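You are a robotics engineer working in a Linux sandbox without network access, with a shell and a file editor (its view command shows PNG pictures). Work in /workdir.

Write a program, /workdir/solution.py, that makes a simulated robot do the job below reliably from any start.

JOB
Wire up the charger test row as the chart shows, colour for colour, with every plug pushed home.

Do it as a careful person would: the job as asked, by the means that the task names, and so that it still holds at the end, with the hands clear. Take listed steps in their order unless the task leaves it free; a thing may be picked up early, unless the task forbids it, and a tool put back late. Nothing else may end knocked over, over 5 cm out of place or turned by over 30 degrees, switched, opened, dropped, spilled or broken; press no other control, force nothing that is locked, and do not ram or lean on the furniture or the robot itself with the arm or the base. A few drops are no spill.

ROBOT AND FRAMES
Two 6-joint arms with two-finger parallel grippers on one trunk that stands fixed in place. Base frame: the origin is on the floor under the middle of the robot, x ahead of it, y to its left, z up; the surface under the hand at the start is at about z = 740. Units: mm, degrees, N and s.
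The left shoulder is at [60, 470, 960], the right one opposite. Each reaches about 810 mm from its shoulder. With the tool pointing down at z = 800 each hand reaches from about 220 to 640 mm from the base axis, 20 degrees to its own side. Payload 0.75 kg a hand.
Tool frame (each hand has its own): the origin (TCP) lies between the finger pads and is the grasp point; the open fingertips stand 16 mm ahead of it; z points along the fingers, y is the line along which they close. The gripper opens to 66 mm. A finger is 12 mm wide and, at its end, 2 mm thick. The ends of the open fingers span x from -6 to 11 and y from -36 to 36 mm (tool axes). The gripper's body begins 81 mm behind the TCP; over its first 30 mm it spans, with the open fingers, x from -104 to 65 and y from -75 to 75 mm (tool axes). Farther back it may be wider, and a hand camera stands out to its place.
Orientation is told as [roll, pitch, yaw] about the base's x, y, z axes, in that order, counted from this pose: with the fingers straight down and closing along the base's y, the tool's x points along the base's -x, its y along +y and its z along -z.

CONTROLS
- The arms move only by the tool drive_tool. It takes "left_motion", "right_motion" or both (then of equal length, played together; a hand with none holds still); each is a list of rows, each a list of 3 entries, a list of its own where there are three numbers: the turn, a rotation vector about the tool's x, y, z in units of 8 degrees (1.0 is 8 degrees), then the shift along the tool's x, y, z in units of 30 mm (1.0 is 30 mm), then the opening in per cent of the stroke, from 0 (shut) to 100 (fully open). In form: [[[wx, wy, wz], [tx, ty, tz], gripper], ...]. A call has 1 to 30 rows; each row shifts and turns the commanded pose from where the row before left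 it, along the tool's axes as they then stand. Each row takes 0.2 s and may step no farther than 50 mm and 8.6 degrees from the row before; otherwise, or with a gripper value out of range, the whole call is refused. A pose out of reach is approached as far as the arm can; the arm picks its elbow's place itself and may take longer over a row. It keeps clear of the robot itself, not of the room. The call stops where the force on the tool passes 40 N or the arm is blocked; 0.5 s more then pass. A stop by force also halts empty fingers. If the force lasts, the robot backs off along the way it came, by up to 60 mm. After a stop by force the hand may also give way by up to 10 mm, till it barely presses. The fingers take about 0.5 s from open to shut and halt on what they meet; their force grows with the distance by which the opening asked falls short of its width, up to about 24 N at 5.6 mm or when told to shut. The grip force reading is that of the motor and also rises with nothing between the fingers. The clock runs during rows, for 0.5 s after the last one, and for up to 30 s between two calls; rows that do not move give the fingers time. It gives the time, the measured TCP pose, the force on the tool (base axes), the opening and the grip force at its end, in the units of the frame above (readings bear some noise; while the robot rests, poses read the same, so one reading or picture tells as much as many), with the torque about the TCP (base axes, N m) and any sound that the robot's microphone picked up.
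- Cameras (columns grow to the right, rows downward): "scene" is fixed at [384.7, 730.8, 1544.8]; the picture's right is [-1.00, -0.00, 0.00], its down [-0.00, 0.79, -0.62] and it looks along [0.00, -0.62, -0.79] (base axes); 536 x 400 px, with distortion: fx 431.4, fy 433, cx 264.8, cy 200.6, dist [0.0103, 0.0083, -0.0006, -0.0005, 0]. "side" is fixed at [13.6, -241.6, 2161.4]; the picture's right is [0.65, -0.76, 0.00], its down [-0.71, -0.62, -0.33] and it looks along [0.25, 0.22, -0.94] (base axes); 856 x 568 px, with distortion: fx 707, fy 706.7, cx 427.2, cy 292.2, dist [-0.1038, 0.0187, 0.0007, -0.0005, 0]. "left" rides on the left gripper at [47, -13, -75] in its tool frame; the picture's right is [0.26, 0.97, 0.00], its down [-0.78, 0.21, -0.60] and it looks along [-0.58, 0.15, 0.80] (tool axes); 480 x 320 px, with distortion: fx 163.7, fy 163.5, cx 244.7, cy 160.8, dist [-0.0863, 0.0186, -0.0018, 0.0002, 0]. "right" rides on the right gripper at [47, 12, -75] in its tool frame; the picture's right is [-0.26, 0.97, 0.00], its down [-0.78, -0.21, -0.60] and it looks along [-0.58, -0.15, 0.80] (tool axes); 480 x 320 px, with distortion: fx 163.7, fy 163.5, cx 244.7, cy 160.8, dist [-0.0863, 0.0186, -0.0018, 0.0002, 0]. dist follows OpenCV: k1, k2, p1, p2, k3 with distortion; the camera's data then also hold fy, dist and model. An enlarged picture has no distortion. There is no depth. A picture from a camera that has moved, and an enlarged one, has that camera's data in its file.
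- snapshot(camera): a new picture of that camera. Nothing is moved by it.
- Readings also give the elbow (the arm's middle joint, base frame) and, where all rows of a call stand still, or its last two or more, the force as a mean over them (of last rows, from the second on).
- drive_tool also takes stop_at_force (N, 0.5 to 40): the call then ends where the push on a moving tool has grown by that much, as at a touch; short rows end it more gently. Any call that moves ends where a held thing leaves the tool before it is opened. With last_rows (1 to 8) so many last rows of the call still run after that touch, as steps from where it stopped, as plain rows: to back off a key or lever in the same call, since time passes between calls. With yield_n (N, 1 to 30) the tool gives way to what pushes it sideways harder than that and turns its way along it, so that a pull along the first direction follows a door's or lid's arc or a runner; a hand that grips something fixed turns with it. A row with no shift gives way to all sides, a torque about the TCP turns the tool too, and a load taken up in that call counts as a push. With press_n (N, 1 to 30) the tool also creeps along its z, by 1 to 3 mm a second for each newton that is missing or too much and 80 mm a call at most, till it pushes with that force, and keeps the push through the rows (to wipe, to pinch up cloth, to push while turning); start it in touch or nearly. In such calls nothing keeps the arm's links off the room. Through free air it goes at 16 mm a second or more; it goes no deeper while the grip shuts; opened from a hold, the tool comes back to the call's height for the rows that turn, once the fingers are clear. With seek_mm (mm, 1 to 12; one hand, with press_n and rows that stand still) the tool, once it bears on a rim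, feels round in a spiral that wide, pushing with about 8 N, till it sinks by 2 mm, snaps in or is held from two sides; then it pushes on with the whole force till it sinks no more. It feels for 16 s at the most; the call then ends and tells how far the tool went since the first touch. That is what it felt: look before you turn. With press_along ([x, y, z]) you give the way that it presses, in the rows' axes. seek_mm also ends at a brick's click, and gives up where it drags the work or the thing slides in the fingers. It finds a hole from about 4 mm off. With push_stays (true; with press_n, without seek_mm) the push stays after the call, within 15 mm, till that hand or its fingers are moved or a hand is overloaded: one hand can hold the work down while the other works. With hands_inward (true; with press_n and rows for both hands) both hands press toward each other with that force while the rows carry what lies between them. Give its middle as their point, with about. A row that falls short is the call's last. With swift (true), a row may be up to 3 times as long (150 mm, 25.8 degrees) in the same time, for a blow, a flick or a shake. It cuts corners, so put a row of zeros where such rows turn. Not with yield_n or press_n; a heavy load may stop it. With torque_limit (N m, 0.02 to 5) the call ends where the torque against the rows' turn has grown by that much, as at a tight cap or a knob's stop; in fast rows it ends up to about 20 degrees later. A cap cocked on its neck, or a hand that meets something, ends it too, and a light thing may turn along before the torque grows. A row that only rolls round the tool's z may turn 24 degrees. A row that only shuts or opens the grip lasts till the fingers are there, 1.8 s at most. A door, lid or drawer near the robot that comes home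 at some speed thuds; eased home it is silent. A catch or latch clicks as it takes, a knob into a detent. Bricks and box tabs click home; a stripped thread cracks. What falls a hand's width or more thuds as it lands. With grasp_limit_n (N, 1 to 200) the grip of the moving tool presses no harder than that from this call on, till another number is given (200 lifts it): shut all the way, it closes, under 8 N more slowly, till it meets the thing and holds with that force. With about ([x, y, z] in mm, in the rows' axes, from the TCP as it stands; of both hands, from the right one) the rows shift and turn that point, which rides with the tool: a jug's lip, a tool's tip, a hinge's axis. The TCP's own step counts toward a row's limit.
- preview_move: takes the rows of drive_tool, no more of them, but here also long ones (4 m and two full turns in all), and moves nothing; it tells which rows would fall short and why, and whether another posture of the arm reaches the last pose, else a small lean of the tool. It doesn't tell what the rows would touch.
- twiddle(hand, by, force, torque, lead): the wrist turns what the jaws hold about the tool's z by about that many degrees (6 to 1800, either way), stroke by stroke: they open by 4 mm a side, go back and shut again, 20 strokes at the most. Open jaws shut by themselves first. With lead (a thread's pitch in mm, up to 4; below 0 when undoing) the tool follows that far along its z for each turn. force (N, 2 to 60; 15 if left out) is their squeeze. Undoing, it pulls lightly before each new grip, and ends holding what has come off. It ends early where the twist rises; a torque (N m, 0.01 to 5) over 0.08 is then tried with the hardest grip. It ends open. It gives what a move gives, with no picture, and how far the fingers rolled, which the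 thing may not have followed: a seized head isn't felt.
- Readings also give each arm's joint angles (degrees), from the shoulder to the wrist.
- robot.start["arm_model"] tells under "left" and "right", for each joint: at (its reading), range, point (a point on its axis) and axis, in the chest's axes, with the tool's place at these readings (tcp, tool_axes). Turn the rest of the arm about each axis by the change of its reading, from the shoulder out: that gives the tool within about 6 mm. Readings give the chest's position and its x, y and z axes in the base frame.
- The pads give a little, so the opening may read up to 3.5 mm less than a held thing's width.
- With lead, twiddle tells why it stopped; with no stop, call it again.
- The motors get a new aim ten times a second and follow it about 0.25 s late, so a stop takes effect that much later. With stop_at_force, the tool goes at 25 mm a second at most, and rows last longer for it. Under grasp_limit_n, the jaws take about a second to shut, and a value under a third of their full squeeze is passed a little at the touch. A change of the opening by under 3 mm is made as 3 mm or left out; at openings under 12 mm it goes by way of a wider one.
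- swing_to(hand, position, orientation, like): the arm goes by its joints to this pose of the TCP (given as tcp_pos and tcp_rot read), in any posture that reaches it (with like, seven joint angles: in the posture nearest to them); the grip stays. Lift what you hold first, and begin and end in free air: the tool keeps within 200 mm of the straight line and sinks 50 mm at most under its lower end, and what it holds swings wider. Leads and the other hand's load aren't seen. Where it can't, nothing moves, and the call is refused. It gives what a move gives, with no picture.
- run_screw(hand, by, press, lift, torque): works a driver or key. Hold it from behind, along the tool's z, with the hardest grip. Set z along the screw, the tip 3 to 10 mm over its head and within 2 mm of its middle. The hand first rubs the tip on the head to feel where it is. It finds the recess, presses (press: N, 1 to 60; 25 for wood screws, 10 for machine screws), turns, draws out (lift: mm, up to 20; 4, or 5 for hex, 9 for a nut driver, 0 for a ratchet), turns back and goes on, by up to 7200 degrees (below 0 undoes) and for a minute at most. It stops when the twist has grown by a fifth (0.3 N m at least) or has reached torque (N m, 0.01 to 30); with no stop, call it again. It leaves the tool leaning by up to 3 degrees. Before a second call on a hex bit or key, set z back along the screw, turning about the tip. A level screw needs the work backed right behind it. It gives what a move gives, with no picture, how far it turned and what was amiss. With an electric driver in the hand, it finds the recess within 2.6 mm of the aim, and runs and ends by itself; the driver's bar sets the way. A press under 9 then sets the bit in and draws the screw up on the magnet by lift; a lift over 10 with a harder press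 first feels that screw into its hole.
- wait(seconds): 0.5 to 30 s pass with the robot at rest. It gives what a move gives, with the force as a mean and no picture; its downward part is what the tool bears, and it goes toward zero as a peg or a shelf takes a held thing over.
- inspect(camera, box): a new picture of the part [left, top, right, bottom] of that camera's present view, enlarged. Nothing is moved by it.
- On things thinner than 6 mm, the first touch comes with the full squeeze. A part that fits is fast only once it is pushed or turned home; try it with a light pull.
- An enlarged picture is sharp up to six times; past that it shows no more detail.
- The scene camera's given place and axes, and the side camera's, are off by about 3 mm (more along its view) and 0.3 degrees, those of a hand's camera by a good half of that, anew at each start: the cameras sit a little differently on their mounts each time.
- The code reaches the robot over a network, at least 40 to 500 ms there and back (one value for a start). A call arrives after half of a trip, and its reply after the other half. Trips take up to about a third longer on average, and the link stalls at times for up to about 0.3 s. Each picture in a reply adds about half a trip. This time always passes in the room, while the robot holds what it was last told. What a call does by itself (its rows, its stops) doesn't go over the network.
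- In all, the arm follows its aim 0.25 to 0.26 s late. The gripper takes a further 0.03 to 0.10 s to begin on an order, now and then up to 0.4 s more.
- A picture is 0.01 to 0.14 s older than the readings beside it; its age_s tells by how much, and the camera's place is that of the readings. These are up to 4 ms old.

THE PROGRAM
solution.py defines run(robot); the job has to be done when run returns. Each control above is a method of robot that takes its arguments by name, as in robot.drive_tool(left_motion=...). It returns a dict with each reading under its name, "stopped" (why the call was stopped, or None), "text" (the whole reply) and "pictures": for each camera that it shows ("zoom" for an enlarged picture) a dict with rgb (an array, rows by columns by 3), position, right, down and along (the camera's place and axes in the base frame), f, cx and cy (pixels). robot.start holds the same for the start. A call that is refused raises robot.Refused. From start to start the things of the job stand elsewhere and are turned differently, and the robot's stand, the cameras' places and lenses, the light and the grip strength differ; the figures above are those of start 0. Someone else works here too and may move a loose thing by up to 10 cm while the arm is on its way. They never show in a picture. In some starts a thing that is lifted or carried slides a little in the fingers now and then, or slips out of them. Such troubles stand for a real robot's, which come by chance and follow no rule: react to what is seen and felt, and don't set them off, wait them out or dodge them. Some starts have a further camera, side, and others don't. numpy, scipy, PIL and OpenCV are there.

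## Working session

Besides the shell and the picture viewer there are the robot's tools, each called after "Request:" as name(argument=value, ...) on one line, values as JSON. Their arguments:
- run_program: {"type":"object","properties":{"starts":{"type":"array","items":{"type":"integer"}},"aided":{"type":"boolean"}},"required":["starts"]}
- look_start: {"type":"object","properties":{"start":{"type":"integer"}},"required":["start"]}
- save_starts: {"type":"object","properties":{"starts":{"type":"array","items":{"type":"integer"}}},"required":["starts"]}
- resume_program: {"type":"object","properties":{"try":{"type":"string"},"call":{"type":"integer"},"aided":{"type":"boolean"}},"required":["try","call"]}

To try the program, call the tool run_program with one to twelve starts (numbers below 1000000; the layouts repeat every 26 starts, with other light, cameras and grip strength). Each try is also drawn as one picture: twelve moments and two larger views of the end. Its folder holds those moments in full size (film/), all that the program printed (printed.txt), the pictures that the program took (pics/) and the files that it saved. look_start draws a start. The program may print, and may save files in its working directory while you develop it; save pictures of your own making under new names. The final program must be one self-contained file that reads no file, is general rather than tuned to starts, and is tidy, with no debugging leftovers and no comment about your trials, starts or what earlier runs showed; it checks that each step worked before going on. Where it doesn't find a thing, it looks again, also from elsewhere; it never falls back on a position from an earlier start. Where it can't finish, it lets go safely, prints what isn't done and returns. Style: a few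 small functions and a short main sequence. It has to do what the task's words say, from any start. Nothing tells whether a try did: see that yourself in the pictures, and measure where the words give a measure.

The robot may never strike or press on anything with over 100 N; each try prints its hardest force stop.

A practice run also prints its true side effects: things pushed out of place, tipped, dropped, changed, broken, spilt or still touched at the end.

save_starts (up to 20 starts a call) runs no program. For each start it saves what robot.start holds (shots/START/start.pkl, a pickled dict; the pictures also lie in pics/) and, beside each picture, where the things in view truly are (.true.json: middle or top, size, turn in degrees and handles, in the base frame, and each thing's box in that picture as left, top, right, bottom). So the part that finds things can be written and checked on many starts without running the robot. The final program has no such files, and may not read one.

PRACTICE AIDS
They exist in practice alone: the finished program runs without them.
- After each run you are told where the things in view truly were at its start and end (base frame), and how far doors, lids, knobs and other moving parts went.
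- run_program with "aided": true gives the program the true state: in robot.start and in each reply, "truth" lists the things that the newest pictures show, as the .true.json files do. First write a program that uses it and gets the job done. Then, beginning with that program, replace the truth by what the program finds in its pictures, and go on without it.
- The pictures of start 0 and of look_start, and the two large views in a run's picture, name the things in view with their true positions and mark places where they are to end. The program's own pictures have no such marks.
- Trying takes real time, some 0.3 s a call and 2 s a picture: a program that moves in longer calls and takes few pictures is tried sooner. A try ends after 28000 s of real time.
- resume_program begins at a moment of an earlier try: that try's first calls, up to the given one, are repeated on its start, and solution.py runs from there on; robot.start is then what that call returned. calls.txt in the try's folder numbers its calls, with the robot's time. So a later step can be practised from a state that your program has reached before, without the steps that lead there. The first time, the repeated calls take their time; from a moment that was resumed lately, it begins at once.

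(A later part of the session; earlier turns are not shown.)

```bash
cd /workdir && ls && wc -l src/* && cat build.sh && cat src/geo.py src/model.py
```

```text
D.pkl
F.pkl
P.pkl
__pycache__
a1.py
an8.py
an8b.py
an9.py
ba.py
base.py
build.sh
cal1.py
dbg.py
e1.py
e10.py
e2.py
e3.py
e4.py
e5.py
e6.py
e7.py
e8.py
e9.py
k1.py
k2.py
k3.py
k4.py
lib.py
libx.py
m.png
m_scene0.png
m_scene12.png
m_scene18.png
m_scene24.png
m_scene6.png
mont.py
old
ortho.py
pics
plot.py
pr.py
reach.py
rows.pkl
rowv.py
runs
shots
solution.py
src
start0
t1.py
t2.py
t3.py
t4.py
t5.py
trk.py
  239 src/arm.py
  179 src/geo.py
  609 src/job.py
  181 src/model.py
  362 src/vision.py
 1570 total
#!/bin/bash
# dev build (with logging) by default; "./build.sh final" strips the lines marked #D
cd /workdir; S="src/geo.py src/model.py src/vision.py src/arm.py src/job.py"
if [ "$1" = final ]; then cat $S | grep -v '#D$' > solution.py; else cat $S dbg.py "$@" > solution.py; fi
cat $S dbg.py libx.py | sed "s/LOG=open('o.txt','w')/LOG=sys.stdout/" > lib.py
python3 -m py_compile solution.py
from collections import Counter, namedtuple
from functools import lru_cache, partial
from itertools import combinations, product

import cv2
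import numpy as np
from scipy.spatial import cKDTree
from scipy.spatial.transform import Rotation

X, Y, Z = np.eye(3)
FINGERS_DOWN = np.diag([-1.0, 1.0, -1.0])


# ---------------------------------------------------------------- geometry

def unit(v):
    return v / (np.linalg.norm(v, axis=-1, keepdims=True) + 1e-12)


def turn(vector):
    return cv2.Rodrigues(np.array(vector, float))[0]


def euler(roll, pitch, yaw):
    roll, pitch, yaw = np.radians([roll, pitch, yaw])
    return turn(yaw * Z) @ turn(pitch * Y) @ turn(roll * X)


def pose(position=(0, 0, 0), axes=np.eye(3)):
    T = np.eye(4)
    T[:3, :3], T[:3, 3] = axes, position
    return T


def inverse(T):
    return pose(-T[:3, :3].T @ T[:3, 3], T[:3, :3].T)


def apply(T, points):
    return np.asarray(points, float) @ T[:3, :3].T + T[:3, 3]


def moved(T, step):
    """T after a shift (mm) and a turn (rad) in its own axes."""
    return T @ pose(step[:3], turn(step[3:]))


def between(A, B):
    """The step that moves A onto B."""
    D = inverse(A) @ B
    return np.r_[D[:3, 3], Rotation.from_matrix(D[:3, :3]).as_rotvec()]


def raised(T, height):
    return pose(height * Z) @ T


def lying(x, y, yaw, z=6.0):
    return pose([x, y, z], euler(0, 0, yaw))


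def rolled(T, degrees):
    return T @ pose(axes=euler(degrees, 0, 0))


def heading(T):
    return np.degrees(np.arctan2(T[1, 0], T[0, 0]))


def roll_of(T):
    return np.degrees(np.arctan2(T[2, 1], T[2, 2]))


def distance(a, b):
    return np.linalg.norm(np.subtract(a, b))


def wrapped(degrees, period=360):
    return (degrees + period / 2) % period - period / 2


def spread(shift, degrees):
    """Covariance of a step from its standard deviations."""
    return np.diag(np.r_[shift * np.ones(3), np.radians(degrees) * np.ones(3)] ** 2)


def corners(low, high):
    return np.array(list(product(*zip(low, high))), float)


def crosses(origins, directions, low, high):
    """Which rays pass through a box."""
    t = np.stack([low - origins, high - origins]) / np.where(abs(directions) < 1e-9, 1e-9, directions)
    enter, leave = t.min(0).max(-1), t.max(0).min(-1)
    return (enter < leave) & (leave > 0)


def gap_to(points, low, high):
    """How far the nearest of the points is outside a box."""
    return np.maximum(low - points, points - high).max(1).min(initial=np.inf)


class Chain:
    """Kinematics of one arm, with angles in degrees."""
    JOINTS = [0, 1, 3, 4, 5, 6]

    def __init__(self, start, side):
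        model = start['arm_model'][side]
        chest = np.array(start['chest position'], float)
        self.limits = np.array(model['range'])[self.JOINTS]
        self.points = np.array(model['point'])[self.JOINTS] + chest
        self.axes = unit(np.array(model['axis'])[self.JOINTS])
        self.tool = pose(model['tcp'] + chest, Rotation.from_matrix(np.transpose(model['tool_axes'])).as_matrix())
        self.start = np.array(model['at'])[self.JOINTS]
        links = self.links(-self.start)
        self.points = np.array([apply(L, p) for L, p in zip(links, self.points)])
        self.axes = np.round([L[:3, :3] @ a for L, a in zip(links, self.axes)])
        self.tool = links[-1] @ self.tool
        self.signs = self.axes.sum(1)

    def links(self, q):
        T, out = np.eye(4), []
        for axis, point, angle in zip(self.axes, self.points, np.radians(q)):
            R = turn(axis * angle)
            T = T @ pose(point - R @ point, R)
            out.append(T)
        return out

    def forward(self, q):
        return self.links(q)[-1] @ self.tool

    def slopes(self, q, point):
        """How a point of the tool moves with each joint, in mm a degree."""
        places = np.array([apply(self.forward(q + 0.01 * e), point) for e in np.eye(7, 6, -1)])
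        return (places[1:] - places[0]).T / 0.01

    def shifted(self, q, shift, point=(0, 0, 0)):
        """Joint angles that shift a point of the tool while the wrist rests."""
        goal, q = apply(self.forward(q), point) + shift, q.copy()
        for _ in range(4):
            q[:3] += np.clip(np.linalg.solve(self.slopes(q, point)[:, :3], goal - apply(self.forward(q), point)), -12, 12)
            q[2] = max(q[2], 18)
        return q

    def solve(self, T):
        """Elbow-up joint angles for a tool pose, or None if the arm is too short."""
        shoulder, elbow, wrist = self.points[[1, 2, 4]]
        hand = T @ inverse(self.tool)
        d = apply(hand, wrist) - shoulder
        upper, fore = elbow - shoulder, wrist - elbow
        a, b, c = (np.linalg.norm(v) for v in (upper, fore, d))
        if not abs(a - b) + 1 < c < a + b:
            return None
        lean = np.arctan2(np.hypot(d[0], d[1]), d[2]) - np.arccos((a * a + c * c - b * b) / (2 * a * c))
        bend = np.pi - np.arccos((a * a + b * b - c * c) / (2 * a * b))
        q1, q2 = np.arctan2(d[1], d[0]), lean - np.arctan2(upper[0], upper[2])
        q3 = lean + bend - np.arctan2(fore[0], fore[2]) - q2
        W = (turn(q1 * Z) @ turn((q2 + q3) * Y)).T @ hand[:3, :3]
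        return np.degrees([q1, q2, q3, np.arctan2(W[1, 2], W[0, 2]), np.arccos(np.clip(W[2, 2], -1, 1)),
                           np.arctan2(W[2, 1], -W[2, 0])]) * self.signs

    def allows(self, q):
        inside = np.all(q > self.limits[:, 0] + 1.5) and np.all(q < self.limits[:, 1] - 1.5)
        return inside and q[2] > 22 and q[4] > 10 and abs(q[3]) < 130

    def line(self, start, end, pace):
        """Joint angles along a straight line that turns the tool about the vertical the way the joints can."""
        A, middle, B = (self.forward(q) for q in (start, (start + end) / 2, end))
        swing = np.diff(np.unwrap([np.arctan2(T[1, 1], T[0, 1]) for T in (A, middle, B)])).sum()
        rest = between(A, pose(axes=turn(-swing * Z)) @ B)[3:]
        angle = np.degrees(np.hypot(swing, np.linalg.norm(rest)))
        count = int(max(distance(A[:3, 3], B[:3, 3]) / pace, angle / 7)) + 1
        qs = [start]
        for t in np.arange(1, count + 1) / count:
            axes = turn(t * swing * Z) @ A[:3, :3] @ turn(t * rest)
            q = end if t == 1 else self.solve(pose(A[:3, 3] + t * (B[:3, 3] - A[:3, 3]), axes))
            if q is not None and self.allows(q):
                qs += list(np.linspace(qs[-1], q, int(abs(q - qs[-1]).max() / 14) + 2)[1:])
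        return qs[1:]


# ---------------------------------------------------------------- the things of the job
# Everything is placed in the row's frame: the origin is on the bench under the middle
# of the front faces, x runs into the boxes, y to the left and z up.

PITCH = 159.5
STATIONS = (2 * PITCH, 0.0, -2 * PITCH)
SUPPLY, METER = PITCH, -PITCH
STATION_SIZE = (70.6, 53.2, 80.1)       # depth, half width, height
CASE_SIZE = (86.0, 90.3, 78.1)
BOXES = [(np.array([0, y - w, 0]), np.array([d, y + w, h]))
         for ys, (d, w, h) in ((STATIONS, STATION_SIZE), ((SUPPLY, METER), CASE_SIZE)) for y in ys]
BENCH_HEIGHT = 740.0
STAND = (np.array([-400.0, -900, 800]), np.array([181.0, 900, 832]))      # the robot's own slab, base frame


def station_dc(number):
    return 0.0, STATIONS[number - 1] + 27, 29.9


def station_usb(number):
    return 0.0, STATIONS[number - 1] - 27, 68.0


def case_socket(middle, place):
    return 0.0, middle + 100 - 40 * place, 33.9


CHART = {
    'red': (station_dc(1), case_socket(SUPPLY, 1)),
    'yellow': (case_socket(SUPPLY, 2), station_dc(2)),
    'green': (case_socket(SUPPLY, 3), station_dc(3)),
    'black': (case_socket(SUPPLY, 4), case_socket(METER, 1)),
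    'blue': (station_usb(1), case_socket(METER, 2)),
    'white': (station_usb(2), case_socket(METER, 3)),
    'orange': (case_socket(METER, 4), station_usb(3)),
}
USB = ('blue', 'white', 'orange')

# A plug's frame: the origin in the middle of its body, x toward the tip.
BODY = 13.0                             # half length of the body
TIP = 23.0
CORD = 2.2                              # a cord's radius


def half_size(colour):
    return np.array([BODY, 9.0 if colour in USB else 6.0, 6.0])


def period(colour):
    """The roll after which a plug looks the same."""
    return 180 if colour in USB else 90


def lead_length(colour):
    return distance(*CHART[colour]) + 195


def seated(socket, roll=0.0):
    """The pose of a plug that is home."""
    return pose(socket - BODY * X, euler(roll, 0, 0))


TONES = {name: np.array(rgb, float) for name, rgb in {
    'wood': (190, 165, 120), 'shade': (112, 96, 68), 'grain': (165, 125, 95), 'hole': (60, 50, 40),
    'grey': (125, 135, 150), 'cream': (200, 195, 180),
    'red': (190, 66, 60), 'yellow': (216, 188, 52), 'green': (62, 142, 78), 'black': (48, 47, 46),
    'blue': (58, 98, 178), 'white': (215, 215, 213), 'orange': (228, 124, 55)}.items()}
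LEADS = list(CHART)

# The hand in tool axes, as convex parts. A finger's y counts outward from its pad.
FINGER = [np.array([(s * x, y, z) for s in (1, -1) for x, y, z in part], float) for part in (
    [(6.2, 0.8, 16.3), (6.2, 2.8, 16.3), (6, 2.5, -48), (12.5, 22, -14), (12, 20, -48)],
    [(12.5, 10, -20), (12.5, 20, -14), (12.5, 29, -15), (12.5, 36, -21), (12.5, 37, -32), (12.5, 5, -48)],
    [(12, 5, -40), (12, 36, -34), (14, 6, -68), (14, 40, -68)])]
HOUSING = [corners(low, high) for low, high in (
    ((-28, -75, -111), (28, 75, -81)), ((-104, -30, -130), (65, 30, -81)), ((20, -30, -90), (60, 30, -68)))]


def fingers(opening):
    return [(part + opening / 2 * Y) * [1, s, 1] for part in FINGER for s in (1, -1)]


@lru_cache
def hand_points(opening):
    return np.array([a + t * (b - a) for part in fingers(opening) + HOUSING
                     for a, b in combinations(part, 2) for t in np.linspace(0, 1, 5)])


def row_edges():
    """Points on the row's sharp edges. Each has a tangent, a direction across it, the normal
    of its face, the step in log colour across it, a side that must be unseen, and a weight."""
    edges, none = [], np.zeros(3)

    def step(a, b):
        return np.log(TONES[b] / TONES[a])

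    def line(a, b, across, normal, change, gap, unseen=none, weight=1.0):
        a, b = np.array(a, float), np.array(b, float)
        count = max(2, int(np.linalg.norm(b - a) / gap))
        for t in (np.arange(count) + 0.5) / count:
            edges.append((a + t * (b - a), unit(b - a), across, normal, change, unseen, weight))

    def ring(middle, radius, change, count):
        for angle in np.arange(count) * 2 * np.pi / count:
            out = np.cos(angle) * Y + np.sin(angle) * Z
            edges.append((middle + radius * out, np.cross(X, out), out, -X, change, none, 1.0))

    def slot(middle, change):
        for s in (1, -1):
            line(middle + 2.9 * s * Z - 6 * Y, middle + 2.9 * s * Z + 6 * Y, s * Z, -X, change, 2.5)
            line(middle + 6.7 * s * Y - 2 * Z, middle + 6.7 * s * Y + 2 * Z, s * Y, -X, change, 1.3)

    depth, half, top = STATION_SIZE
    for number, y in enumerate(STATIONS, 1):
        for z, below, above in ((19.5, 'wood', 'black'), (42.8, 'black', 'grain'), (57.7, 'grain', 'white')):
            line([0, y - half + 3, z], [0, y + half - 3, z], Z, -X, step(below, above), 6)
            for s in (1, -1):
                line([3, y + s * half, z], [depth - 3, y + s * half, z], Z, s * Y, step(below, above), 8)
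        ring(station_dc(number), 7.15, step('white', 'black'), 16)
        ring(station_dc(number), 4.95, step('black', 'white'), 12)
        slot(station_usb(number), step('hole', 'white'))
        rim = step('white', 'wood')
        for s in (1, -1):
            side = y + s * (half - 0.3)
            line([0.6, side, 22], [0.6, side, 41], s * Y, -X, step('black', 'wood'), 4, s * Y, 0.3)
            line([4, side, top - 0.5], [depth - 4, side, top - 0.5], s * Y, Z, rim, 8, s * Y, 0.3)
        line([depth - 0.5, y - half + 4, top - 0.5], [depth - 0.5, y + half - 4, top - 0.5], X, Z, rim, 8, X, 0.3)
    depth, half, top = CASE_SIZE
    for y, tone in ((SUPPLY, 'grey'), (METER, 'cream')):
        for place in (1, 2, 3, 4):
            if y == SUPPLY or place == 1:
                ring(case_socket(y, place), 3.3, step('hole', tone), 16)
            else:
                slot(case_socket(y, place), step('hole', tone))
        hue = step('wood', tone) - step('wood', tone).mean()
        line([0, y - half + 5, 2.3], [0, y + half - 5, 2.3], Z, -X, hue, 6, weight=0.4)
        for s in (1, -1):
            side = y + s * (half - 0.5)
            line([1, side, 7], [1, side, top - 5], s * Y, -X, -hue, 8, s * Y, 0.2)
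    return [np.array(column, float) for column in zip(*edges)]


ROW_EDGES = row_edges()


def row_outline(eye, around=(0, 0, 0), radius=np.inf):
    points, tangents, across, normals, steps, unseen, weights = ROW_EDGES
    sight = unit(eye - points)
    seen = ((sight * normals).sum(1) > 0.15) & ((sight * unseen).sum(1) <= 0)
    seen &= np.linalg.norm(points - around, axis=1) < radius
    for low, high in BOXES:
        seen &= ~crosses(points + 2 * normals, sight, low, high)
    return points[seen], tangents[seen], across[seen], weights[seen], steps[seen]


def plug_outline(eye, colour, rounding=2.0):
    """Points on the silhouette of a plug's rounded body and strain relief."""
    half = half_size(colour)
    core, axes, found = half - rounding, np.eye(3), []
    for k in range(3):
        i, j = (k + 1) % 3, (k + 2) % 3
        for a, b in product((1, -1), repeat=2):
            middle = a * core[i] * axes[i] + b * core[j] * axes[j]
            out = unit(np.cross(axes[k], eye - middle))
            out *= np.sign(a * out[i] + b * out[j])
            if min(a * out[i], b * out[j]) >= 0:
                found += [(middle + t * axes[k] + rounding * out, axes[k], out)
                          for t in np.linspace(-core[k], core[k], 10 if k == 0 else 8)]
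    body = len(found)
    for s, x in product((1, -1), np.linspace(-22, -14.5, 5)):
        out = s * unit(np.cross(X, eye))
        found.append((x * X + (3.9 + 0.1 * (x + BODY)) * out, unit(X + 0.1 * out), out))
    points, tangents, across = (np.array(column) for column in zip(*found))
    sight = unit(eye - points)
    relief = np.arange(len(points)) >= body
    behind = crosses(points - 60 * sight, sight, -half - 0.5, half + 0.5)
    under = crosses(points - 60 * sight, sight, np.array([-30, -3.6, -3.6]), np.array([-BODY - 1, 3.6, 3.6]))
    keep = np.where(relief, ~behind, ~under)
    return points[keep], tangents[keep], across[keep], np.where(relief, 0.5, 1.0)[keep], None
```

```bash
cd /workdir && cat src/arm.py
```

```text
# ---------------------------------------------------------------- the robot

class Calibration:
    """A Kalman filter over the row's place and, for each arm, its joint offsets and camera mount."""

    def __init__(self, row):
        arm = np.r_[0.6, 0.6, 0.8, 2.0, 1.5, 2.0, [1.7] * 3, np.radians([0.2] * 3)]
        self.x = np.r_[row[:3, 3], heading(row), np.zeros(24)]
        self.P = np.diag(np.r_[9, 9, 2, 0.8, arm, arm] ** 2)

    @staticmethod
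    def split(x, side):
        first = 4 if side == 'left' else 16
        return pose(x[:3], euler(0, 0, x[3])), x[first:first + 6], x[first + 6:first + 12]

    def camera(self, arm, view, x):
        row, offsets, mount = self.split(x, arm.side)
        error = arm.chain.forward(arm.joints + offsets) @ inverse(arm.chain.forward(arm.joints))
        return inverse(row) @ moved(error @ view.told, mount)

    def update(self, arm, view, span=0.0):
        """Fit the row in a view of this arm's camera, and learn from the fit if it is sound."""
        guess = view.pose
        A = np.transpose([between(guess, self.camera(arm, view, self.x + 0.001 * e)) / 0.001 for e in np.eye(28)])
        S = A @ self.P @ A.T + spread(0.5, 0.15)
        reach = max(3.0, view.f / 60)
        fit = fit_edges(view, row_outline, guess, S, np.r_[reach, np.geomspace(reach, 2, 5)], 0.6,
                        start=swing_search(view, guess, span) if span else None)
        step = between(guess, fit.pose)
        weight = np.linalg.inv(S)
        if fit.found < 20 or fit.share < 0.4 or step @ weight @ step > 30:
            return None
        gain = self.P @ A.T @ weight
        self.x = self.x + gain @ step
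        self.P = self.P - gain @ (S - fit.covariance) @ gain.T + 1e-4 * np.diag(np.diag(self.P))
        view.pose = fit.pose
        return fit

    def centre(self, arm, point):
        """Learn that a point given in the camera's axes lies midway between the fingers."""
        def aside(x):
            return apply(moved(arm.mount, self.split(x, arm.side)[2]), point)[1]

        A = np.array([(aside(self.x + 0.001 * e) - aside(self.x)) / 0.001 for e in np.eye(28)])
        gain = self.P @ A / (A @ self.P @ A + 0.4)
        self.x, self.P = self.x - gain * aside(self.x), self.P - np.outer(gain, A @ self.P)


class Setback(Exception):
    """A step that did not work. The hand lets go and the step is planned anew."""


class Arm:
    """One arm with its camera. Poses are true ones in the row's frame unless they are called read."""
    PLAY = np.array([0.15, 0.85, 0.5, 0.25, 0.25, 0.2])       # half the friction dead band of each joint
    STIFFNESS = np.array([3.4, 3.8, 5.0, 2.0, 2.0, 2.0])      # N m a degree
    SAFE = 112.0                                              # a height of the TCP that clears everything

    def __init__(self, robot, side, calibration):
        self.robot, self.side, self.calibration = robot, side, calibration
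        self.chain = Chain(robot.start, side)
        self.sounds = ''
        self.note(robot.start)
        self.aim, self.grip = self.read, 66.0
        self.lens = robot.start['pictures'][side]
        first = View(self.lens)
        self.gains = first.gains
        self.mount = inverse(self.chain.forward(self.chain.start)) @ first.told

    def note(self, reply):
        self.reply = reply
        self.read = pose(reply[self.side + '_tcp_pos'], euler(*reply[self.side + '_tcp_rot']) @ FINGERS_DOWN)
        self.joints = np.array(reply[self.side + '_joint angles'])[Chain.JOINTS]
        self.opening = reply[self.side + '_opening']
        self.force = np.array(reply[self.side + '_ft_force'])
        self.sounds += str(reply.get('heard', ''))

    @property
    def errors(self):
        return self.calibration.split(self.calibration.x, self.side)

    @property
    def tool(self):
        row, offsets, _ = self.errors
        error = self.chain.forward(self.joints + offsets) @ inverse(self.chain.forward(self.joints))
        return inverse(row) @ error @ self.read

    @property
    def camera(self):
        """The camera's pose in the tool's frame."""
        return moved(self.mount, self.errors[2])

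    def solve(self, T):
        """The joint readings for a pose, or None where it is beyond the arm or near a singularity."""
        row, offsets, _ = self.errors
        q = self.chain.solve(row @ T)
        return q - offsets if q is not None and self.chain.allows(q - offsets) else None

    def strain(self, T):
        """0 for an easy posture, more toward the limits."""
        q = self.solve(T)
        if q is None:
            return np.inf
        limits = np.maximum(0, np.maximum(self.chain.limits[:, 0] - q, q - self.chain.limits[:, 1]) + 14).sum() / 8
        return limits + max(0, 55 - q[2]) / 14 + max(0, 25 - q[4]) / 8

    def drive(self, reads, pace=45.0, **options):
        """Play read poses in rows of at most pace mm. Raises a Setback if something stops the hand."""
        rows, aims = [], [self.aim]
        for T in reads:
            start, whole = aims[-1], between(aims[-1], T)
            count = int(max(np.linalg.norm(whole[:3]) / pace, np.degrees(np.linalg.norm(whole[3:])) / 8.4)) + 1
            aims += [moved(start, whole * (i + 1) / count) for i in range(count)]
        for a, b in zip(aims, aims[1:]):
            step = between(a, b)
            rows.append([(np.degrees(step[3:]) / 8).tolist(), (step[:3] / 30).tolist(), self.grip / 0.66])
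        for first in range(0, len(rows), 30):
            self.note(self.robot.drive_tool(**{self.side + '_motion': rows[first:first + 30]}, **options))
            if self.reply['stopped']:
                self.aim = self.read
                log('STOP', self.side, self.reply['stopped'], self.tool[:3, 3])  #D
                raise Setback(self.reply['stopped'])
            if 'reach' in self.reply['text']: log('SHORT', [l[l.index('reach') - 80:][:200] for l in self.reply['text'].split('\n') if 'reach' in l])  #D
        self.aim = aims[-1]
        rec_drive(self)  #D

    def move(self, *postures, pace=40.0):
        """Go through joint angles on straight lines, as far as the arm's reach allows that."""
        qs = [self.chain.solve(self.aim)]
        for q in postures:
            qs += self.chain.line(qs[-1], q, pace)
        self.drive([self.chain.forward(q) for q in qs[1:] + qs[-1:]])
        read = self.chain.solve(self.read)
        self.aim = self.chain.forward(read + np.clip(qs[-1] - read, -1.3 * self.PLAY, 1.3 * self.PLAY))

    def shifted(self, q, shift):
        """The posture that shifts the tool from another: without a turn where the arm can do that."""
        shift = self.errors[0][:3, :3] @ shift
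        straight = self.chain.solve(pose(shift) @ self.chain.forward(q))
        sound = straight is not None and self.chain.allows(straight) and abs(straight - q).max() < 45
        return straight if sound else self.chain.shifted(q, shift)

    def shift(self, *shifts, pace=15.0):
        """Go through shifts that all count from where the tool is."""
        self.move(*(self.shifted(self.chain.solve(self.read), shift) for shift in shifts), pace=pace)

    def posture(self, T):
        q = self.solve(T)
        if q is None:
            raise Setback('out of reach')
        return q

    def above(self, q):
        return self.shifted(q, max(0, self.SAFE + BENCH_HEIGHT - self.chain.forward(q)[2, 3]) * Z)

    def travel(self, q, pace=40.0):
        """Go to a posture, over the top unless it is close by."""
        goal = self.chain.forward(q)
        if distance(self.read[:2, 3], goal[:2, 3]) < 25 and np.linalg.norm(between(self.read, goal)[3:]) < 0.5:
            self.move(q, pace=pace / 2)
        else:
            self.move(self.above(self.chain.solve(self.read)), self.above(q), q, pace=pace)

    def set_grip(self, opening, force=200):
        self.grip = float(opening)
        self.drive([self.aim] * 4, grasp_limit_n=force)

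    def look(self, point=None, zoom=1.0, balance=False):
        """A picture, enlarged around a point of the row's frame, with the fingers masked."""
        size = np.array(self.lens['rgb'].shape[1::-1])
        middle = size / 2
        if point is not None:
            local = apply(inverse(self.tool @ self.camera), point)
            ray = local[:2] / max(local[2], 1)
            k1, k2 = self.lens['dist'][:2]
            r2 = min(ray @ ray, 4)
            middle = self.lens['f'] * ray * (1 + k1 * r2 + k2 * r2 ** 2) + [self.lens['cx'], self.lens['cy']]
        half = size / zoom / 2
        middle = np.clip(middle, half, size - half)
        box = [int(round(v)) for v in np.r_[middle - half, middle + half]]
        reply = self.robot.inspect(camera=self.side, box=box)
        view = View(reply['pictures']['zoom'], self.gains, balance)
        self.gains = view.gains
        view.pose = self.calibration.camera(self, view, self.calibration.x)
        for part in fingers(self.opening):
            view.hide(apply(inverse(self.camera), part), view.f / 160)
        return view


class Glide:
    """Fine moves of a point of the tool. The wrist rests, while each of the three big joints
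    is aimed past its friction, whose share is learnt from step to step."""

    def __init__(self, arm, point, goal, offset):
        """Start with the point at an offset from where the goal pose has it."""
        self.arm, self.point = arm, point
        self.lead, self.way = np.zeros(3), np.zeros(3)
        self.head_for(goal)
        arm.travel(arm.chain.shifted(self.joints, arm.errors[0][:3, :3] @ offset, point), pace=30)
        if distance(self.error, offset) > 25:
            raise Setback('the hand is held back')

    def head_for(self, goal):
        self.target, self.joints = apply(goal, self.point), self.arm.posture(goal)

    @property
    def error(self):
        return apply(self.arm.tool, self.point) - self.target

    @property
    def slopes(self):
        return self.arm.errors[0][:3, :3].T @ self.arm.chain.slopes(self.arm.joints, self.point)

    @property
    def push(self):
        """How far the aim leads the point beyond what friction needs, in mm."""
        return self.slopes[:, :3] @ self.lead

    def reading(self):
        return (self.arm.chain.solve(self.arm.read)[:3] + self.arm.joints[:3]) / 2

    def aim_at(self, goal, pace, bend=0.0):
        aim = np.r_[goal + self.lead + self.way * Arm.PLAY[:3], self.joints[3:]] + bend
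        self.arm.drive([self.arm.chain.forward(aim)], pace)

    def step(self, shift, gain=0.4):
        wanted = np.linalg.solve(self.slopes[:, :3], shift)
        self.way = np.where(abs(wanted) > 0.03, np.sign(wanted), self.way)
        goal = self.reading() + wanted
        self.aim_at(goal, max(1.5, np.linalg.norm(shift) / 2))
        self.lead = np.clip(self.lead + gain * (goal - self.reading()), -4, 4)

    def press(self, force, pace=10.0):
        """Bend every joint so far that the point, which must bear on something, pushes with a force in N."""
        self.way = np.sign(np.linalg.solve(self.slopes[:, :3], force))
        self.aim_at(self.reading(), pace, np.degrees(force @ self.slopes) / 1000 / Arm.STIFFNESS)
        log('    p', force, self.error, self.arm.force, self.arm.opening, self.arm.sounds)  #D
```

```bash
cd /workdir && cat src/vision.py
```

```text
# ---------------------------------------------------------------- pictures

def sample(image, uv):
    flat = np.asarray(uv, np.float32).reshape(-1, uv.shape[-2], 2)
    values = cv2.remap(image, flat, None, cv2.INTER_LINEAR)
    return values.reshape(uv.shape[:-1] + image.shape[2:])


def tone_features(rgb):
    """Two log chromas and a down-weighted log brightness."""
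    r, g, b = np.moveaxis(np.log(np.maximum(rgb, 0) + 12), -1, 0)
    return np.stack([r - g, b - g, 0.3 * (r + g + b) / 3], -1)


def tone_gaps(rgb):
    """How far colours are from each lead's and, last, from the bare bench's."""
    features = tone_features(rgb)
    gaps = [np.linalg.norm(features - tone_features(TONES[name]), axis=-1) for name in (*LEADS, 'wood', 'shade')]
    return np.array(gaps[:-2] + [np.minimum(*gaps[-2:])])


class View:
    """An undistorted picture, balanced on the bench's wood. pose is the camera's in the row's frame."""

    def __init__(self, picture, gains=1.0, balance=True):
        self.f, self.centre = picture['f'], np.array([picture['cx'], picture['cy']])
        axes = np.transpose([picture['right'], picture['down'], picture['along']])
        self.told = pose(picture['position'], Rotation.from_matrix(axes).as_matrix())
        self.pose = self.told
        rgb = cv2.GaussianBlur(np.asarray(picture['rgb'], np.float32), (0, 0), 0.6)
        self.gains = np.ones(3) * gains
        few = rgb[::4, ::4].reshape(-1, 3)
        for tolerance in (0.2, 0.08) if balance else ():
            gap = tone_features(few * self.gains) - tone_features(TONES['wood'])
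            wood = (np.hypot(gap[:, 0], gap[:, 1]) < tolerance) & (abs(gap[:, 2]) < 0.18)
            if wood.mean() > 0.1:
                self.gains = TONES['wood'] / np.median(few[wood], axis=0)
        self.rgb = (rgb * self.gains).astype(np.float32)
        self.clear = np.zeros(rgb.shape[:2], np.float32)
        self.clear[2:-2, 2:-2] = 1

    def pixels(self, points):
        """Where points given in the camera's axes show."""
        return self.f * points[..., :2] / np.maximum(points[..., 2:], 1) + self.centre

    def hide(self, points, margin=0):
        """Leave out the hull of points given in the camera's axes."""
        hull = cv2.convexHull(np.round(self.pixels(points)).astype(np.int32))
        cv2.fillConvexPoly(self.clear, hull, 0)
        if margin >= 1:
            cv2.polylines(self.clear, [hull], True, 0, int(2 * margin))

    def shows(self, uv):
        return sample(self.clear, uv) > 0.99

    def likeness(self, colour):
        """For each pixel, 0 to 1: how much nearer it is to a lead's colour than to any other."""
        gaps = tone_gaps(self.rgb)
        own, other = gaps[LEADS.index(colour)], np.delete(gaps, LEADS.index(colour), 0).min(0)
        return np.clip(0.5 + 1.5 * (other - own) / (other + own + 1e-6), 0, 1).astype(np.float32)


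Fit = namedtuple('Fit', 'pose covariance found share merit')


def lay_out(view, eye, outline):
    """An outline as a camera at eye sees it: its points in the camera's axes, pixels and normals."""
    points, tangents, across, weights, steps = outline(eye[:3, 3])
    local = apply(inverse(eye), points)
    uv = view.pixels(local)
    normals = unit(view.pixels(local + 0.1 * tangents @ eye[:3, :3]) - uv)[:, ::-1] * [1, -1]
    normals *= np.sign(((view.pixels(local + 0.1 * across @ eye[:3, :3]) - uv) * normals).sum(1))[:, None]
    return local, uv, normals, weights, steps


def edge_profiles(view, uv, normals, offsets, steps, likeness):
    """Edge strength along each normal: by the expected colour step, or by leaving a plug's colour."""
    def at(image, shift):
        return sample(image, uv[:, None] + (offsets + shift)[None, :, None] * normals[:, None])

    change = (at(view.rgb, 0.8) - at(view.rgb, -0.8)) / (0.5 * (at(view.rgb, 2.5) + at(view.rgb, -2.5)) + 15)
    if likeness is None:
        strength = (change * steps[:, None]).sum(2) / (steps ** 2).sum(1)[:, None]
        return strength * (at(view.clear, 2) * at(view.clear, -2) > 0.99)
    strength = np.linalg.norm(change, axis=2) * np.clip(at(likeness, -2.5) - 0.8 * at(likeness, 2.5), 0, 1)
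    return strength * (at(view.clear, -2) > 0.99)


def strongest(profiles, offsets):
    i = np.clip(profiles.argmax(1), 1, len(offsets) - 2)
    a, b, c = (profiles[np.arange(len(i)), i + k] for k in (-1, 0, 1))
    place = offsets[i] + (offsets[1] - offsets[0]) * np.clip((a - c) / np.minimum(2 * (a - 2 * b + c), -1e-9), -0.5, 0.5)
    return place, b * ((b >= a) & (b >= c) & (a > 0) & (c > 0))


def fit_edges(view, outline, guess, covariance, reaches, slack, likeness=None, start=None):
    """Move the camera's pose in a thing's frame until the thing's outline lies on the picture's edges.
    reaches are the search distances in pixels, slack is the model's error in mm."""
    eye, prior = guess if start is None else start, np.linalg.inv(covariance)
    for reach in reaches:
        local, uv, normals, weights, steps = lay_out(view, eye, outline)
        seen = (local[:, 2] > 20) & view.shows(uv - 2 * normals) if len(uv) else np.zeros(0, bool)
        if seen.sum() < 8:
            return Fit(guess, covariance, 0, 0.0, -np.inf)
        local, uv, normals, weights = local[seen], uv[seen], normals[seen], weights[seen]
        offsets = np.arange(-reach - 0.5, reach + 0.6, 0.5)
        profiles = edge_profiles(view, uv, normals, offsets, None if steps is None else steps[seen], likeness)
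        gaps, strength = strongest(profiles * np.exp(-0.2 * (offsets / reach) ** 2), offsets)
        noise = np.hypot(0.5, slack * view.f / local[:, 2])
        trust = weights * np.clip(strength / 0.2, 0, 1) ** 2 * (strength > 0.05) / noise ** 2
        sight = local / local[:, 2:]
        slope = np.c_[normals, -(normals * sight[:, :2]).sum(1)] * view.f / local[:, 2:]
        J = -np.c_[slope, np.cross(local, slope)]
        step, pull = np.zeros(6), prior @ between(eye, guess)
        for _ in range(6):
            w = trust / (1 + ((gaps - J @ step) / (reach / 4)) ** 2)
            information = J.T @ (J * w[:, None]) + prior
            step = np.linalg.solve(information, J.T @ (w * gaps) + pull)
        eye = moved(eye, step)
    good = (strength > 0.05) & (abs(gaps - J @ step) < 0.6 + noise / 2)
    support = np.clip(strength / 0.15, 0, 1) / (1 + ((gaps - J @ step) / (0.5 + noise / 2)) ** 2)
    return Fit(eye, np.linalg.inv(information), int(good.sum()), float(good.mean()), float((support - 0.3).sum()))


def swing_search(view, eye, span):
    """The camera's pose, turned by up to span degrees, that lays most of the row's edges on the picture's."""
    local, uv, normals, weights, steps = lay_out(view, eye, row_outline)
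    near = (local[:, 2] > 20) & np.all(abs(uv - view.centre) < 2 * view.f, axis=1)
    if near.sum() < 20:
        return eye
    local, normals, steps = local[near], normals[near], steps[near] / (steps[near] ** 2).sum(1)[:, None]
    grid = np.radians(np.linspace(-span, span, 2 * int(np.radians(span) * view.f / 2 + 1) + 1))
    turns = Rotation.from_rotvec(np.stack(np.meshgrid(grid, grid, grid[::2]), -1).reshape(-1, 3)).as_matrix()
    log = np.log(cv2.GaussianBlur(view.rgb, (0, 0), 1.0) + 15)
    clear = cv2.erode(view.clear, np.ones((5, 5)))[..., None]
    gradient = [cv2.Sobel(log, -1, *order) / 8 * clear for order in ((1, 0), (0, 1))]
    scores = []
    for chunk in np.array_split(turns, len(turns) // 500 + 1):
        gx, gy = ((sample(g, view.pixels(local @ chunk)) * steps).sum(2) for g in gradient)
        along, aside = gx * normals[:, 0] + gy * normals[:, 1], gx * normals[:, 1] - gy * normals[:, 0]
        scores.append(np.clip(along - abs(aside), -0.02, 0.1).sum(1))
    return eye @ pose(axes=turns[np.concatenate(scores).argmax()])


def carried(covariance, T):
    """The covariance of steps in a frame's axes, told for the frame that lies at T in it."""
    R, (x, y, z) = T[:3, :3].T, T[:3, 3]
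    A = np.block([[R, R @ np.array([[0, z, -y], [-z, 0, x], [y, -x, 0]])], [np.zeros((3, 3)), R]])
    return A @ covariance @ A.T


def fit_plug(view, colour, guesses, covariance, reach):
    """The best pose of a plug in the camera's frame, refined from guesses that each come with a handicap.
    covariance is in the plug's axes, reach in mm."""
    likeness, fits = view.likeness(colour), []
    for guess, handicap in guesses:
        pixels = max(3.0, reach * view.f / guess[2, 3])
        fit = fit_edges(view, partial(plug_outline, colour=colour), inverse(guess), carried(covariance, inverse(guess)),
                        np.r_[pixels, np.geomspace(pixels, 2.5, 6), 2.5], 0.15, likeness)
        step = between(guess, inverse(fit.pose))
        strayed = step @ np.linalg.solve(covariance, step) / 4
        fits.append(fit._replace(pose=inverse(fit.pose), merit=fit.merit - handicap - strayed))
    return max(fits, key=lambda fit: fit.merit)


def underside(plug, colour):
    """The height of the lowest point of a plug's body."""
    return plug[2, 3] - abs(plug[2, :3]) @ (half_size(colour) - 2) - 2


def resting_poses(plug, colour, eye):
    """The ways in which a plug may lie, rolled by its cord or propped up, that show at one place from an eye."""
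    sight = (eye - plug[:3, 3]) / (eye - plug[:3, 3])[2]
    rolls = (0, 22, -22, 55, -55, 90) if colour in USB else (0, 18, -18, 45)
    for roll, (pitch, lift, back) in product(rolls, ((0, 0, 0), (0, 0, 6), (18, 1, 0), (-12, 3, 0), (5, 7, 0))):
        T = pose(plug[:3, 3] - back * plug[:3, 0], euler(roll, pitch, heading(plug)))
        yield pose((lift - underside(T, colour)) * sight) @ T, min(abs(roll), 30) / 15 + abs(pitch) / 12 + lift / 4


def grid(corner, axes, size, cell):
    """Points of a level grid: rows run against x and columns against y from a corner, in these axes."""
    down, across = np.meshgrid(*((np.arange(int(s / cell)) + 0.5) * cell for s in size), indexing='ij')
    return corner - down[..., None] * axes[:, 0] - across[..., None] * axes[:, 1]


def colours_at(view, points, margin=0):
    """The colours of points, and which of them show at least margin pixels clear of the fingers."""
    local = apply(inverse(view.pose), points)
    uv = view.pixels(local)
    clear = view.clear.copy()
    clear[2:-2, 2:-2] = cv2.erode(clear[2:-2, 2:-2], np.ones((2 * margin + 1,) * 2))
    return sample(view.rgb, uv), (sample(clear, uv) > 0.99) & (local[..., 2] > 20)


def hidden(points, sight, row, obstacles):
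    """Which points have the stand or an obstacle in their line of sight."""
    blocked = crosses(apply(row, points), sight @ row[:3, :3].T, STAND[0], STAND[1] + 4)
    near = points[:, 0] > -130
    for low, high in obstacles:
        blocked[near] |= crosses(points[near], sight[near], low - 1, high + 1)
    return blocked


def find_row(view, cell=2.5):
    """Match the boxes' pale tops and their print in a view whose pose is in the base frame."""
    x, y = np.meshgrid(100 - np.arange(cell / 2, 110, cell), 390 - np.arange(cell / 2, 780, cell), indexing='ij')
    tops, ink = np.zeros((2,) + x.shape, np.float32)
    for low, high in BOXES:
        tops[(x > low[0]) & (x < high[0]) & (y > low[1]) & (y < high[1])] = 1
    for middle in STATIONS:
        ink[(abs(np.hypot(y - middle, x - 35) - 24) < 0.7 * cell) | ((abs(y - middle) < 7) & (abs(x - 35) < 12))] = 1
    for middle in (SUPPLY, METER):
        ink[(abs(y - middle) < 70) & ((abs(x - 61) < 14) | (abs(x - 21) < 7))] = 1
    best = (-1.0, None)
    for yaw in np.arange(-20, 20.1, 1.5):
        axes = euler(0, 0, yaw)
        corner = axes @ [850, 650, BENCH_HEIGHT + 79]
        rgb, seen = colours_at(view, grid(corner, axes, (550, 1300), cell))
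        log = np.log(rgb + 8)
        pale = np.clip(log[..., 2] - log[..., 0], -0.45, -0.1) * seen - 0.45 * ~seen
        light = log.mean(2)
        dark = np.minimum(cv2.morphologyEx(light, cv2.MORPH_CLOSE, np.ones((7, 7))) - light, 0.6) * (pale > -0.3)
        score = sum(cv2.matchTemplate(np.float32(image), pattern, cv2.TM_CCOEFF_NORMED)
                    for image, pattern in ((pale, tops), (cv2.blur(np.float32(dark), (3, 3)), ink)))
        _, peak, _, (j, i) = cv2.minMaxLoc(score)
        if peak > best[0]:
            best = (peak, pose(corner - axes @ [i * cell + 100, j * cell + 390, 79], axes))
    return best


BARE = len(LEADS)


def colour_mixes():
    """Labels and colours, relative to the wood's, of the leads in light, shade and glare, and of their blurred rims."""
    mixes = [(BARE, np.full(3, light)) for light in (0.6, 0.8, 1.0, 1.1)]
    for label, colour in enumerate(LEADS):
        tone = TONES[colour]
        for look in (tone, tone * (1 if colour == 'white' else 0.7), 0.75 * tone + 64):
            mixes += [(label if share > (0.7 if colour == 'black' else 0.4) else BARE, 1 + share * (look / TONES['wood'] - 1))
                      for share in (0.15, 0.33, 0.5, 0.65, 0.8, 1)]
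    return (np.array(column) for column in zip(*mixes))


def lead_labels(rgb, seen):
    """Which lead, or BARE, each seen cell of a view from above shows."""
    ratio = rgb / TONES['wood']
    light = ratio.mean(2)
    wood = seen & (np.ptp(ratio, axis=2) < 0.2 * light) & (light > 0.45)
    light[~wood] = np.median(light[wood]) if wood.any() else 1
    level = cv2.medianBlur(np.uint8(np.minimum(100 * light, 255)), 21) / 100
    labels, mixes = colour_mixes()
    dimmed = np.eye(3) - 0.7 / 3
    return labels[cKDTree(mixes @ dimmed).query(ratio[seen] / level[seen, None] @ dimmed)[1]]


class Bench:
    """A map of the bench top: the lead that each cell last showed, and whether it may have changed since."""
    CELL, CORNER = 1.5, np.array([120, 606, 6.0])
    POINTS = grid(CORNER, np.eye(3), (423, 1212), CELL)

    def __init__(self, row):
        x, y = self.POINTS[..., 0], self.POINTS[..., 1]
        self.open = ((x < -3) | (abs(y) > BOXES[0][1][1] + 3)) & (apply(row, self.POINTS)[..., 0] > STAND[1][0] - 14)
        self.cells = np.full(x.shape, BARE)
        self.stale = self.open.copy()
        self.mistaken = []

    def within(self, point, radius):
        return np.linalg.norm(self.POINTS[..., :2] - point[:2], axis=2) < radius

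    def paint(self, view, row, obstacles):
        rgb, seen = colours_at(view, self.POINTS, int(view.f / 40))
        seen &= self.open
        sight = unit(view.pose[:3, 3] - self.POINTS[seen])
        seen[seen] = (sight[:, 2] > 0.6) & ~hidden(self.POINTS[seen], sight, row, obstacles)
        self.cells[seen] = lead_labels(rgb, seen)
        self.stale[seen] = False

    def disturb(self, colour, point):
        """Note that a lead has been taken from a place, which may have moved anything."""
        self.cells[self.within(point, 45) & self.own(colour)] = BARE
        self.stale, self.mistaken = self.open.copy(), []

    def stalest(self, colour=None):
        """The place most worth a look, along a lead if one is given. None if all is known."""
        stale = cv2.morphologyEx(np.uint8(self.stale), cv2.MORPH_OPEN, np.ones((7, 7)))
        worth = cv2.blur(np.float32(stale), (161, 81)) * stale
        if colour:
            known = self.own(colour) | self.within(np.mean(CHART[colour], axis=0), 30)
            worth /= 1 + (cv2.distanceTransform(np.uint8(~known), cv2.DIST_L2, 3) * self.CELL / 40) ** 2
        else:
            worth *= (abs(self.POINTS[..., 1]) < 500) * (1 + self.POINTS[..., 1] / 700)
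        return self.POINTS.reshape(-1, 3)[worth.argmax()] if worth.any() else None

    def shares(self, mask, places, xs, ys):
        """For each place (x, y, yaw), the mean of a mask over a lattice of points laid there."""
        places = np.atleast_2d(places)
        lattice = np.array([complex(x, y) for x in xs for y in ys])
        at = (places[:, 0] + 1j * places[:, 1])[:, None] + np.exp(1j * np.radians(places[:, 2:])) * lattice
        uv = np.stack([self.CORNER[1] - at.imag, self.CORNER[0] - at.real], -1) / self.CELL - 0.5
        return sample(np.float32(mask), uv).mean(1)

    def own(self, colour):
        return self.cells == LEADS.index(colour)

    def foreign(self, colour):
        """The cells of other leads, without specks and rims."""
        others = np.uint8(~self.own(colour) & (self.cells != BARE))
        return cv2.morphologyEx(others, cv2.MORPH_OPEN, np.ones((2, 2)))

    def plugs(self, colour):
        """Poses of the patches of a colour that are shaped like a plug with its cord, the best first."""
        own, half = np.float32(self.own(colour)), half_size(colour)[1]
        mass, soft = (cv2.GaussianBlur(own, (0, 0), size / self.CELL) for size in (5, 1.2))
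        cord, covered = cv2.dilate(own, np.ones((3, 3))), self.foreign(colour)
        inside = np.linspace(-11, 11, 6), np.array([-1, 0, 1]) * (half / 3 + 2.5)
        found = []
        for peak in self.POINTS[(mass > 0.5) & (mass == cv2.dilate(mass, np.ones((15, 15))))][:40]:
            places = np.array(list(product(*(p + np.arange(-6, 7, 2) for p in peak[:2]), range(0, 360, 10))))
            body = self.shares(soft + 0.6 * covered, places, *inside)
            tail = self.shares(np.maximum(cord, 0.4 * covered), places, np.linspace(-36, -18, 7), [0])
            halo = self.shares(soft, places, (-32, -24, -8, 0, 8), (-half - 5, half + 5))
            nose = self.shares(soft, places, (27, 31, 35), (-6, -3, 0, 3, 6))
            scores = body + 0.4 * tail - 0.6 * halo - 0.9 * nose - 0.1 * self.shares(soft, places, (17, 20), (-6, 0, 6))
            found.append((scores.max(), lying(*places[scores.argmax()])))
        plugs = []
        for score, plug in sorted(found, key=lambda match: -match[0]):
            taken = [other[:3, 3] for other in plugs] + [place for name, place in self.mistaken if name == colour]
            if score > 0.95 and all(distance(plug[:3, 3], place) > 16 for place in taken):
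                plugs.append(plug)
        self.scores = sorted((round(float(f[0]), 2) for f in found), reverse=True)  #D
        return plugs

    def clutter(self, colour, plug, along=0.0):
        """The share of the fingers' way to a plug that cords and other plugs take up."""
        place, half = (*plug[:2, 3], heading(plug)), half_size(colour)[1]
        xs, beside = along + np.linspace(-8, 8, 9), np.arange(half + 4, half + 11, 2)
        foreign, far = self.foreign(colour), beside[2:]
        return (self.shares(foreign, place, xs, np.linspace(2 - half, half - 2, 7))[0]
                + self.shares(foreign, place, xs, np.r_[beside, -beside])[0]
                + 0.5 * self.shares(self.own(colour), place, xs, np.r_[far, -far])[0]) / 2

    def cord_pieces(self, colour):
        """Poses of straight pieces of a lead's cord."""
        own, pieces = self.own(colour), []
        depth = cv2.distanceTransform(np.uint8(own), cv2.DIST_L2, 3)
        for point in self.POINTS[own & (depth == cv2.dilate(depth, np.ones((3, 3)))) & (depth < 3)]:
            if all(distance(point, other[:3, 3]) > 15 for other in pieces):
                places = [(*point[:2], yaw) for yaw in range(-90, 90, 6)]
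                along = self.shares(depth, places, np.linspace(-14, 14, 15), [0])
                if self.shares(own, places[along.argmax()], np.linspace(-14, 14, 15), [0])[0] > 0.9:
                    pieces.append(lying(*places[along.argmax()], CORD))
        return pieces

    def lost_end(self, colour):
        """Where a lead whose plug can't be made out most likely ends: at a doubtful patch, or far from its sockets."""
        doubtful = [place for name, place in self.mistaken if name == colour]
        points = [piece[:3, 3] for piece in self.cord_pieces(colour)] + [np.array(CHART[colour][0])]
        return doubtful[0] if doubtful else max(points, key=lambda point: distance(point, np.mean(CHART[colour], axis=0)))
```

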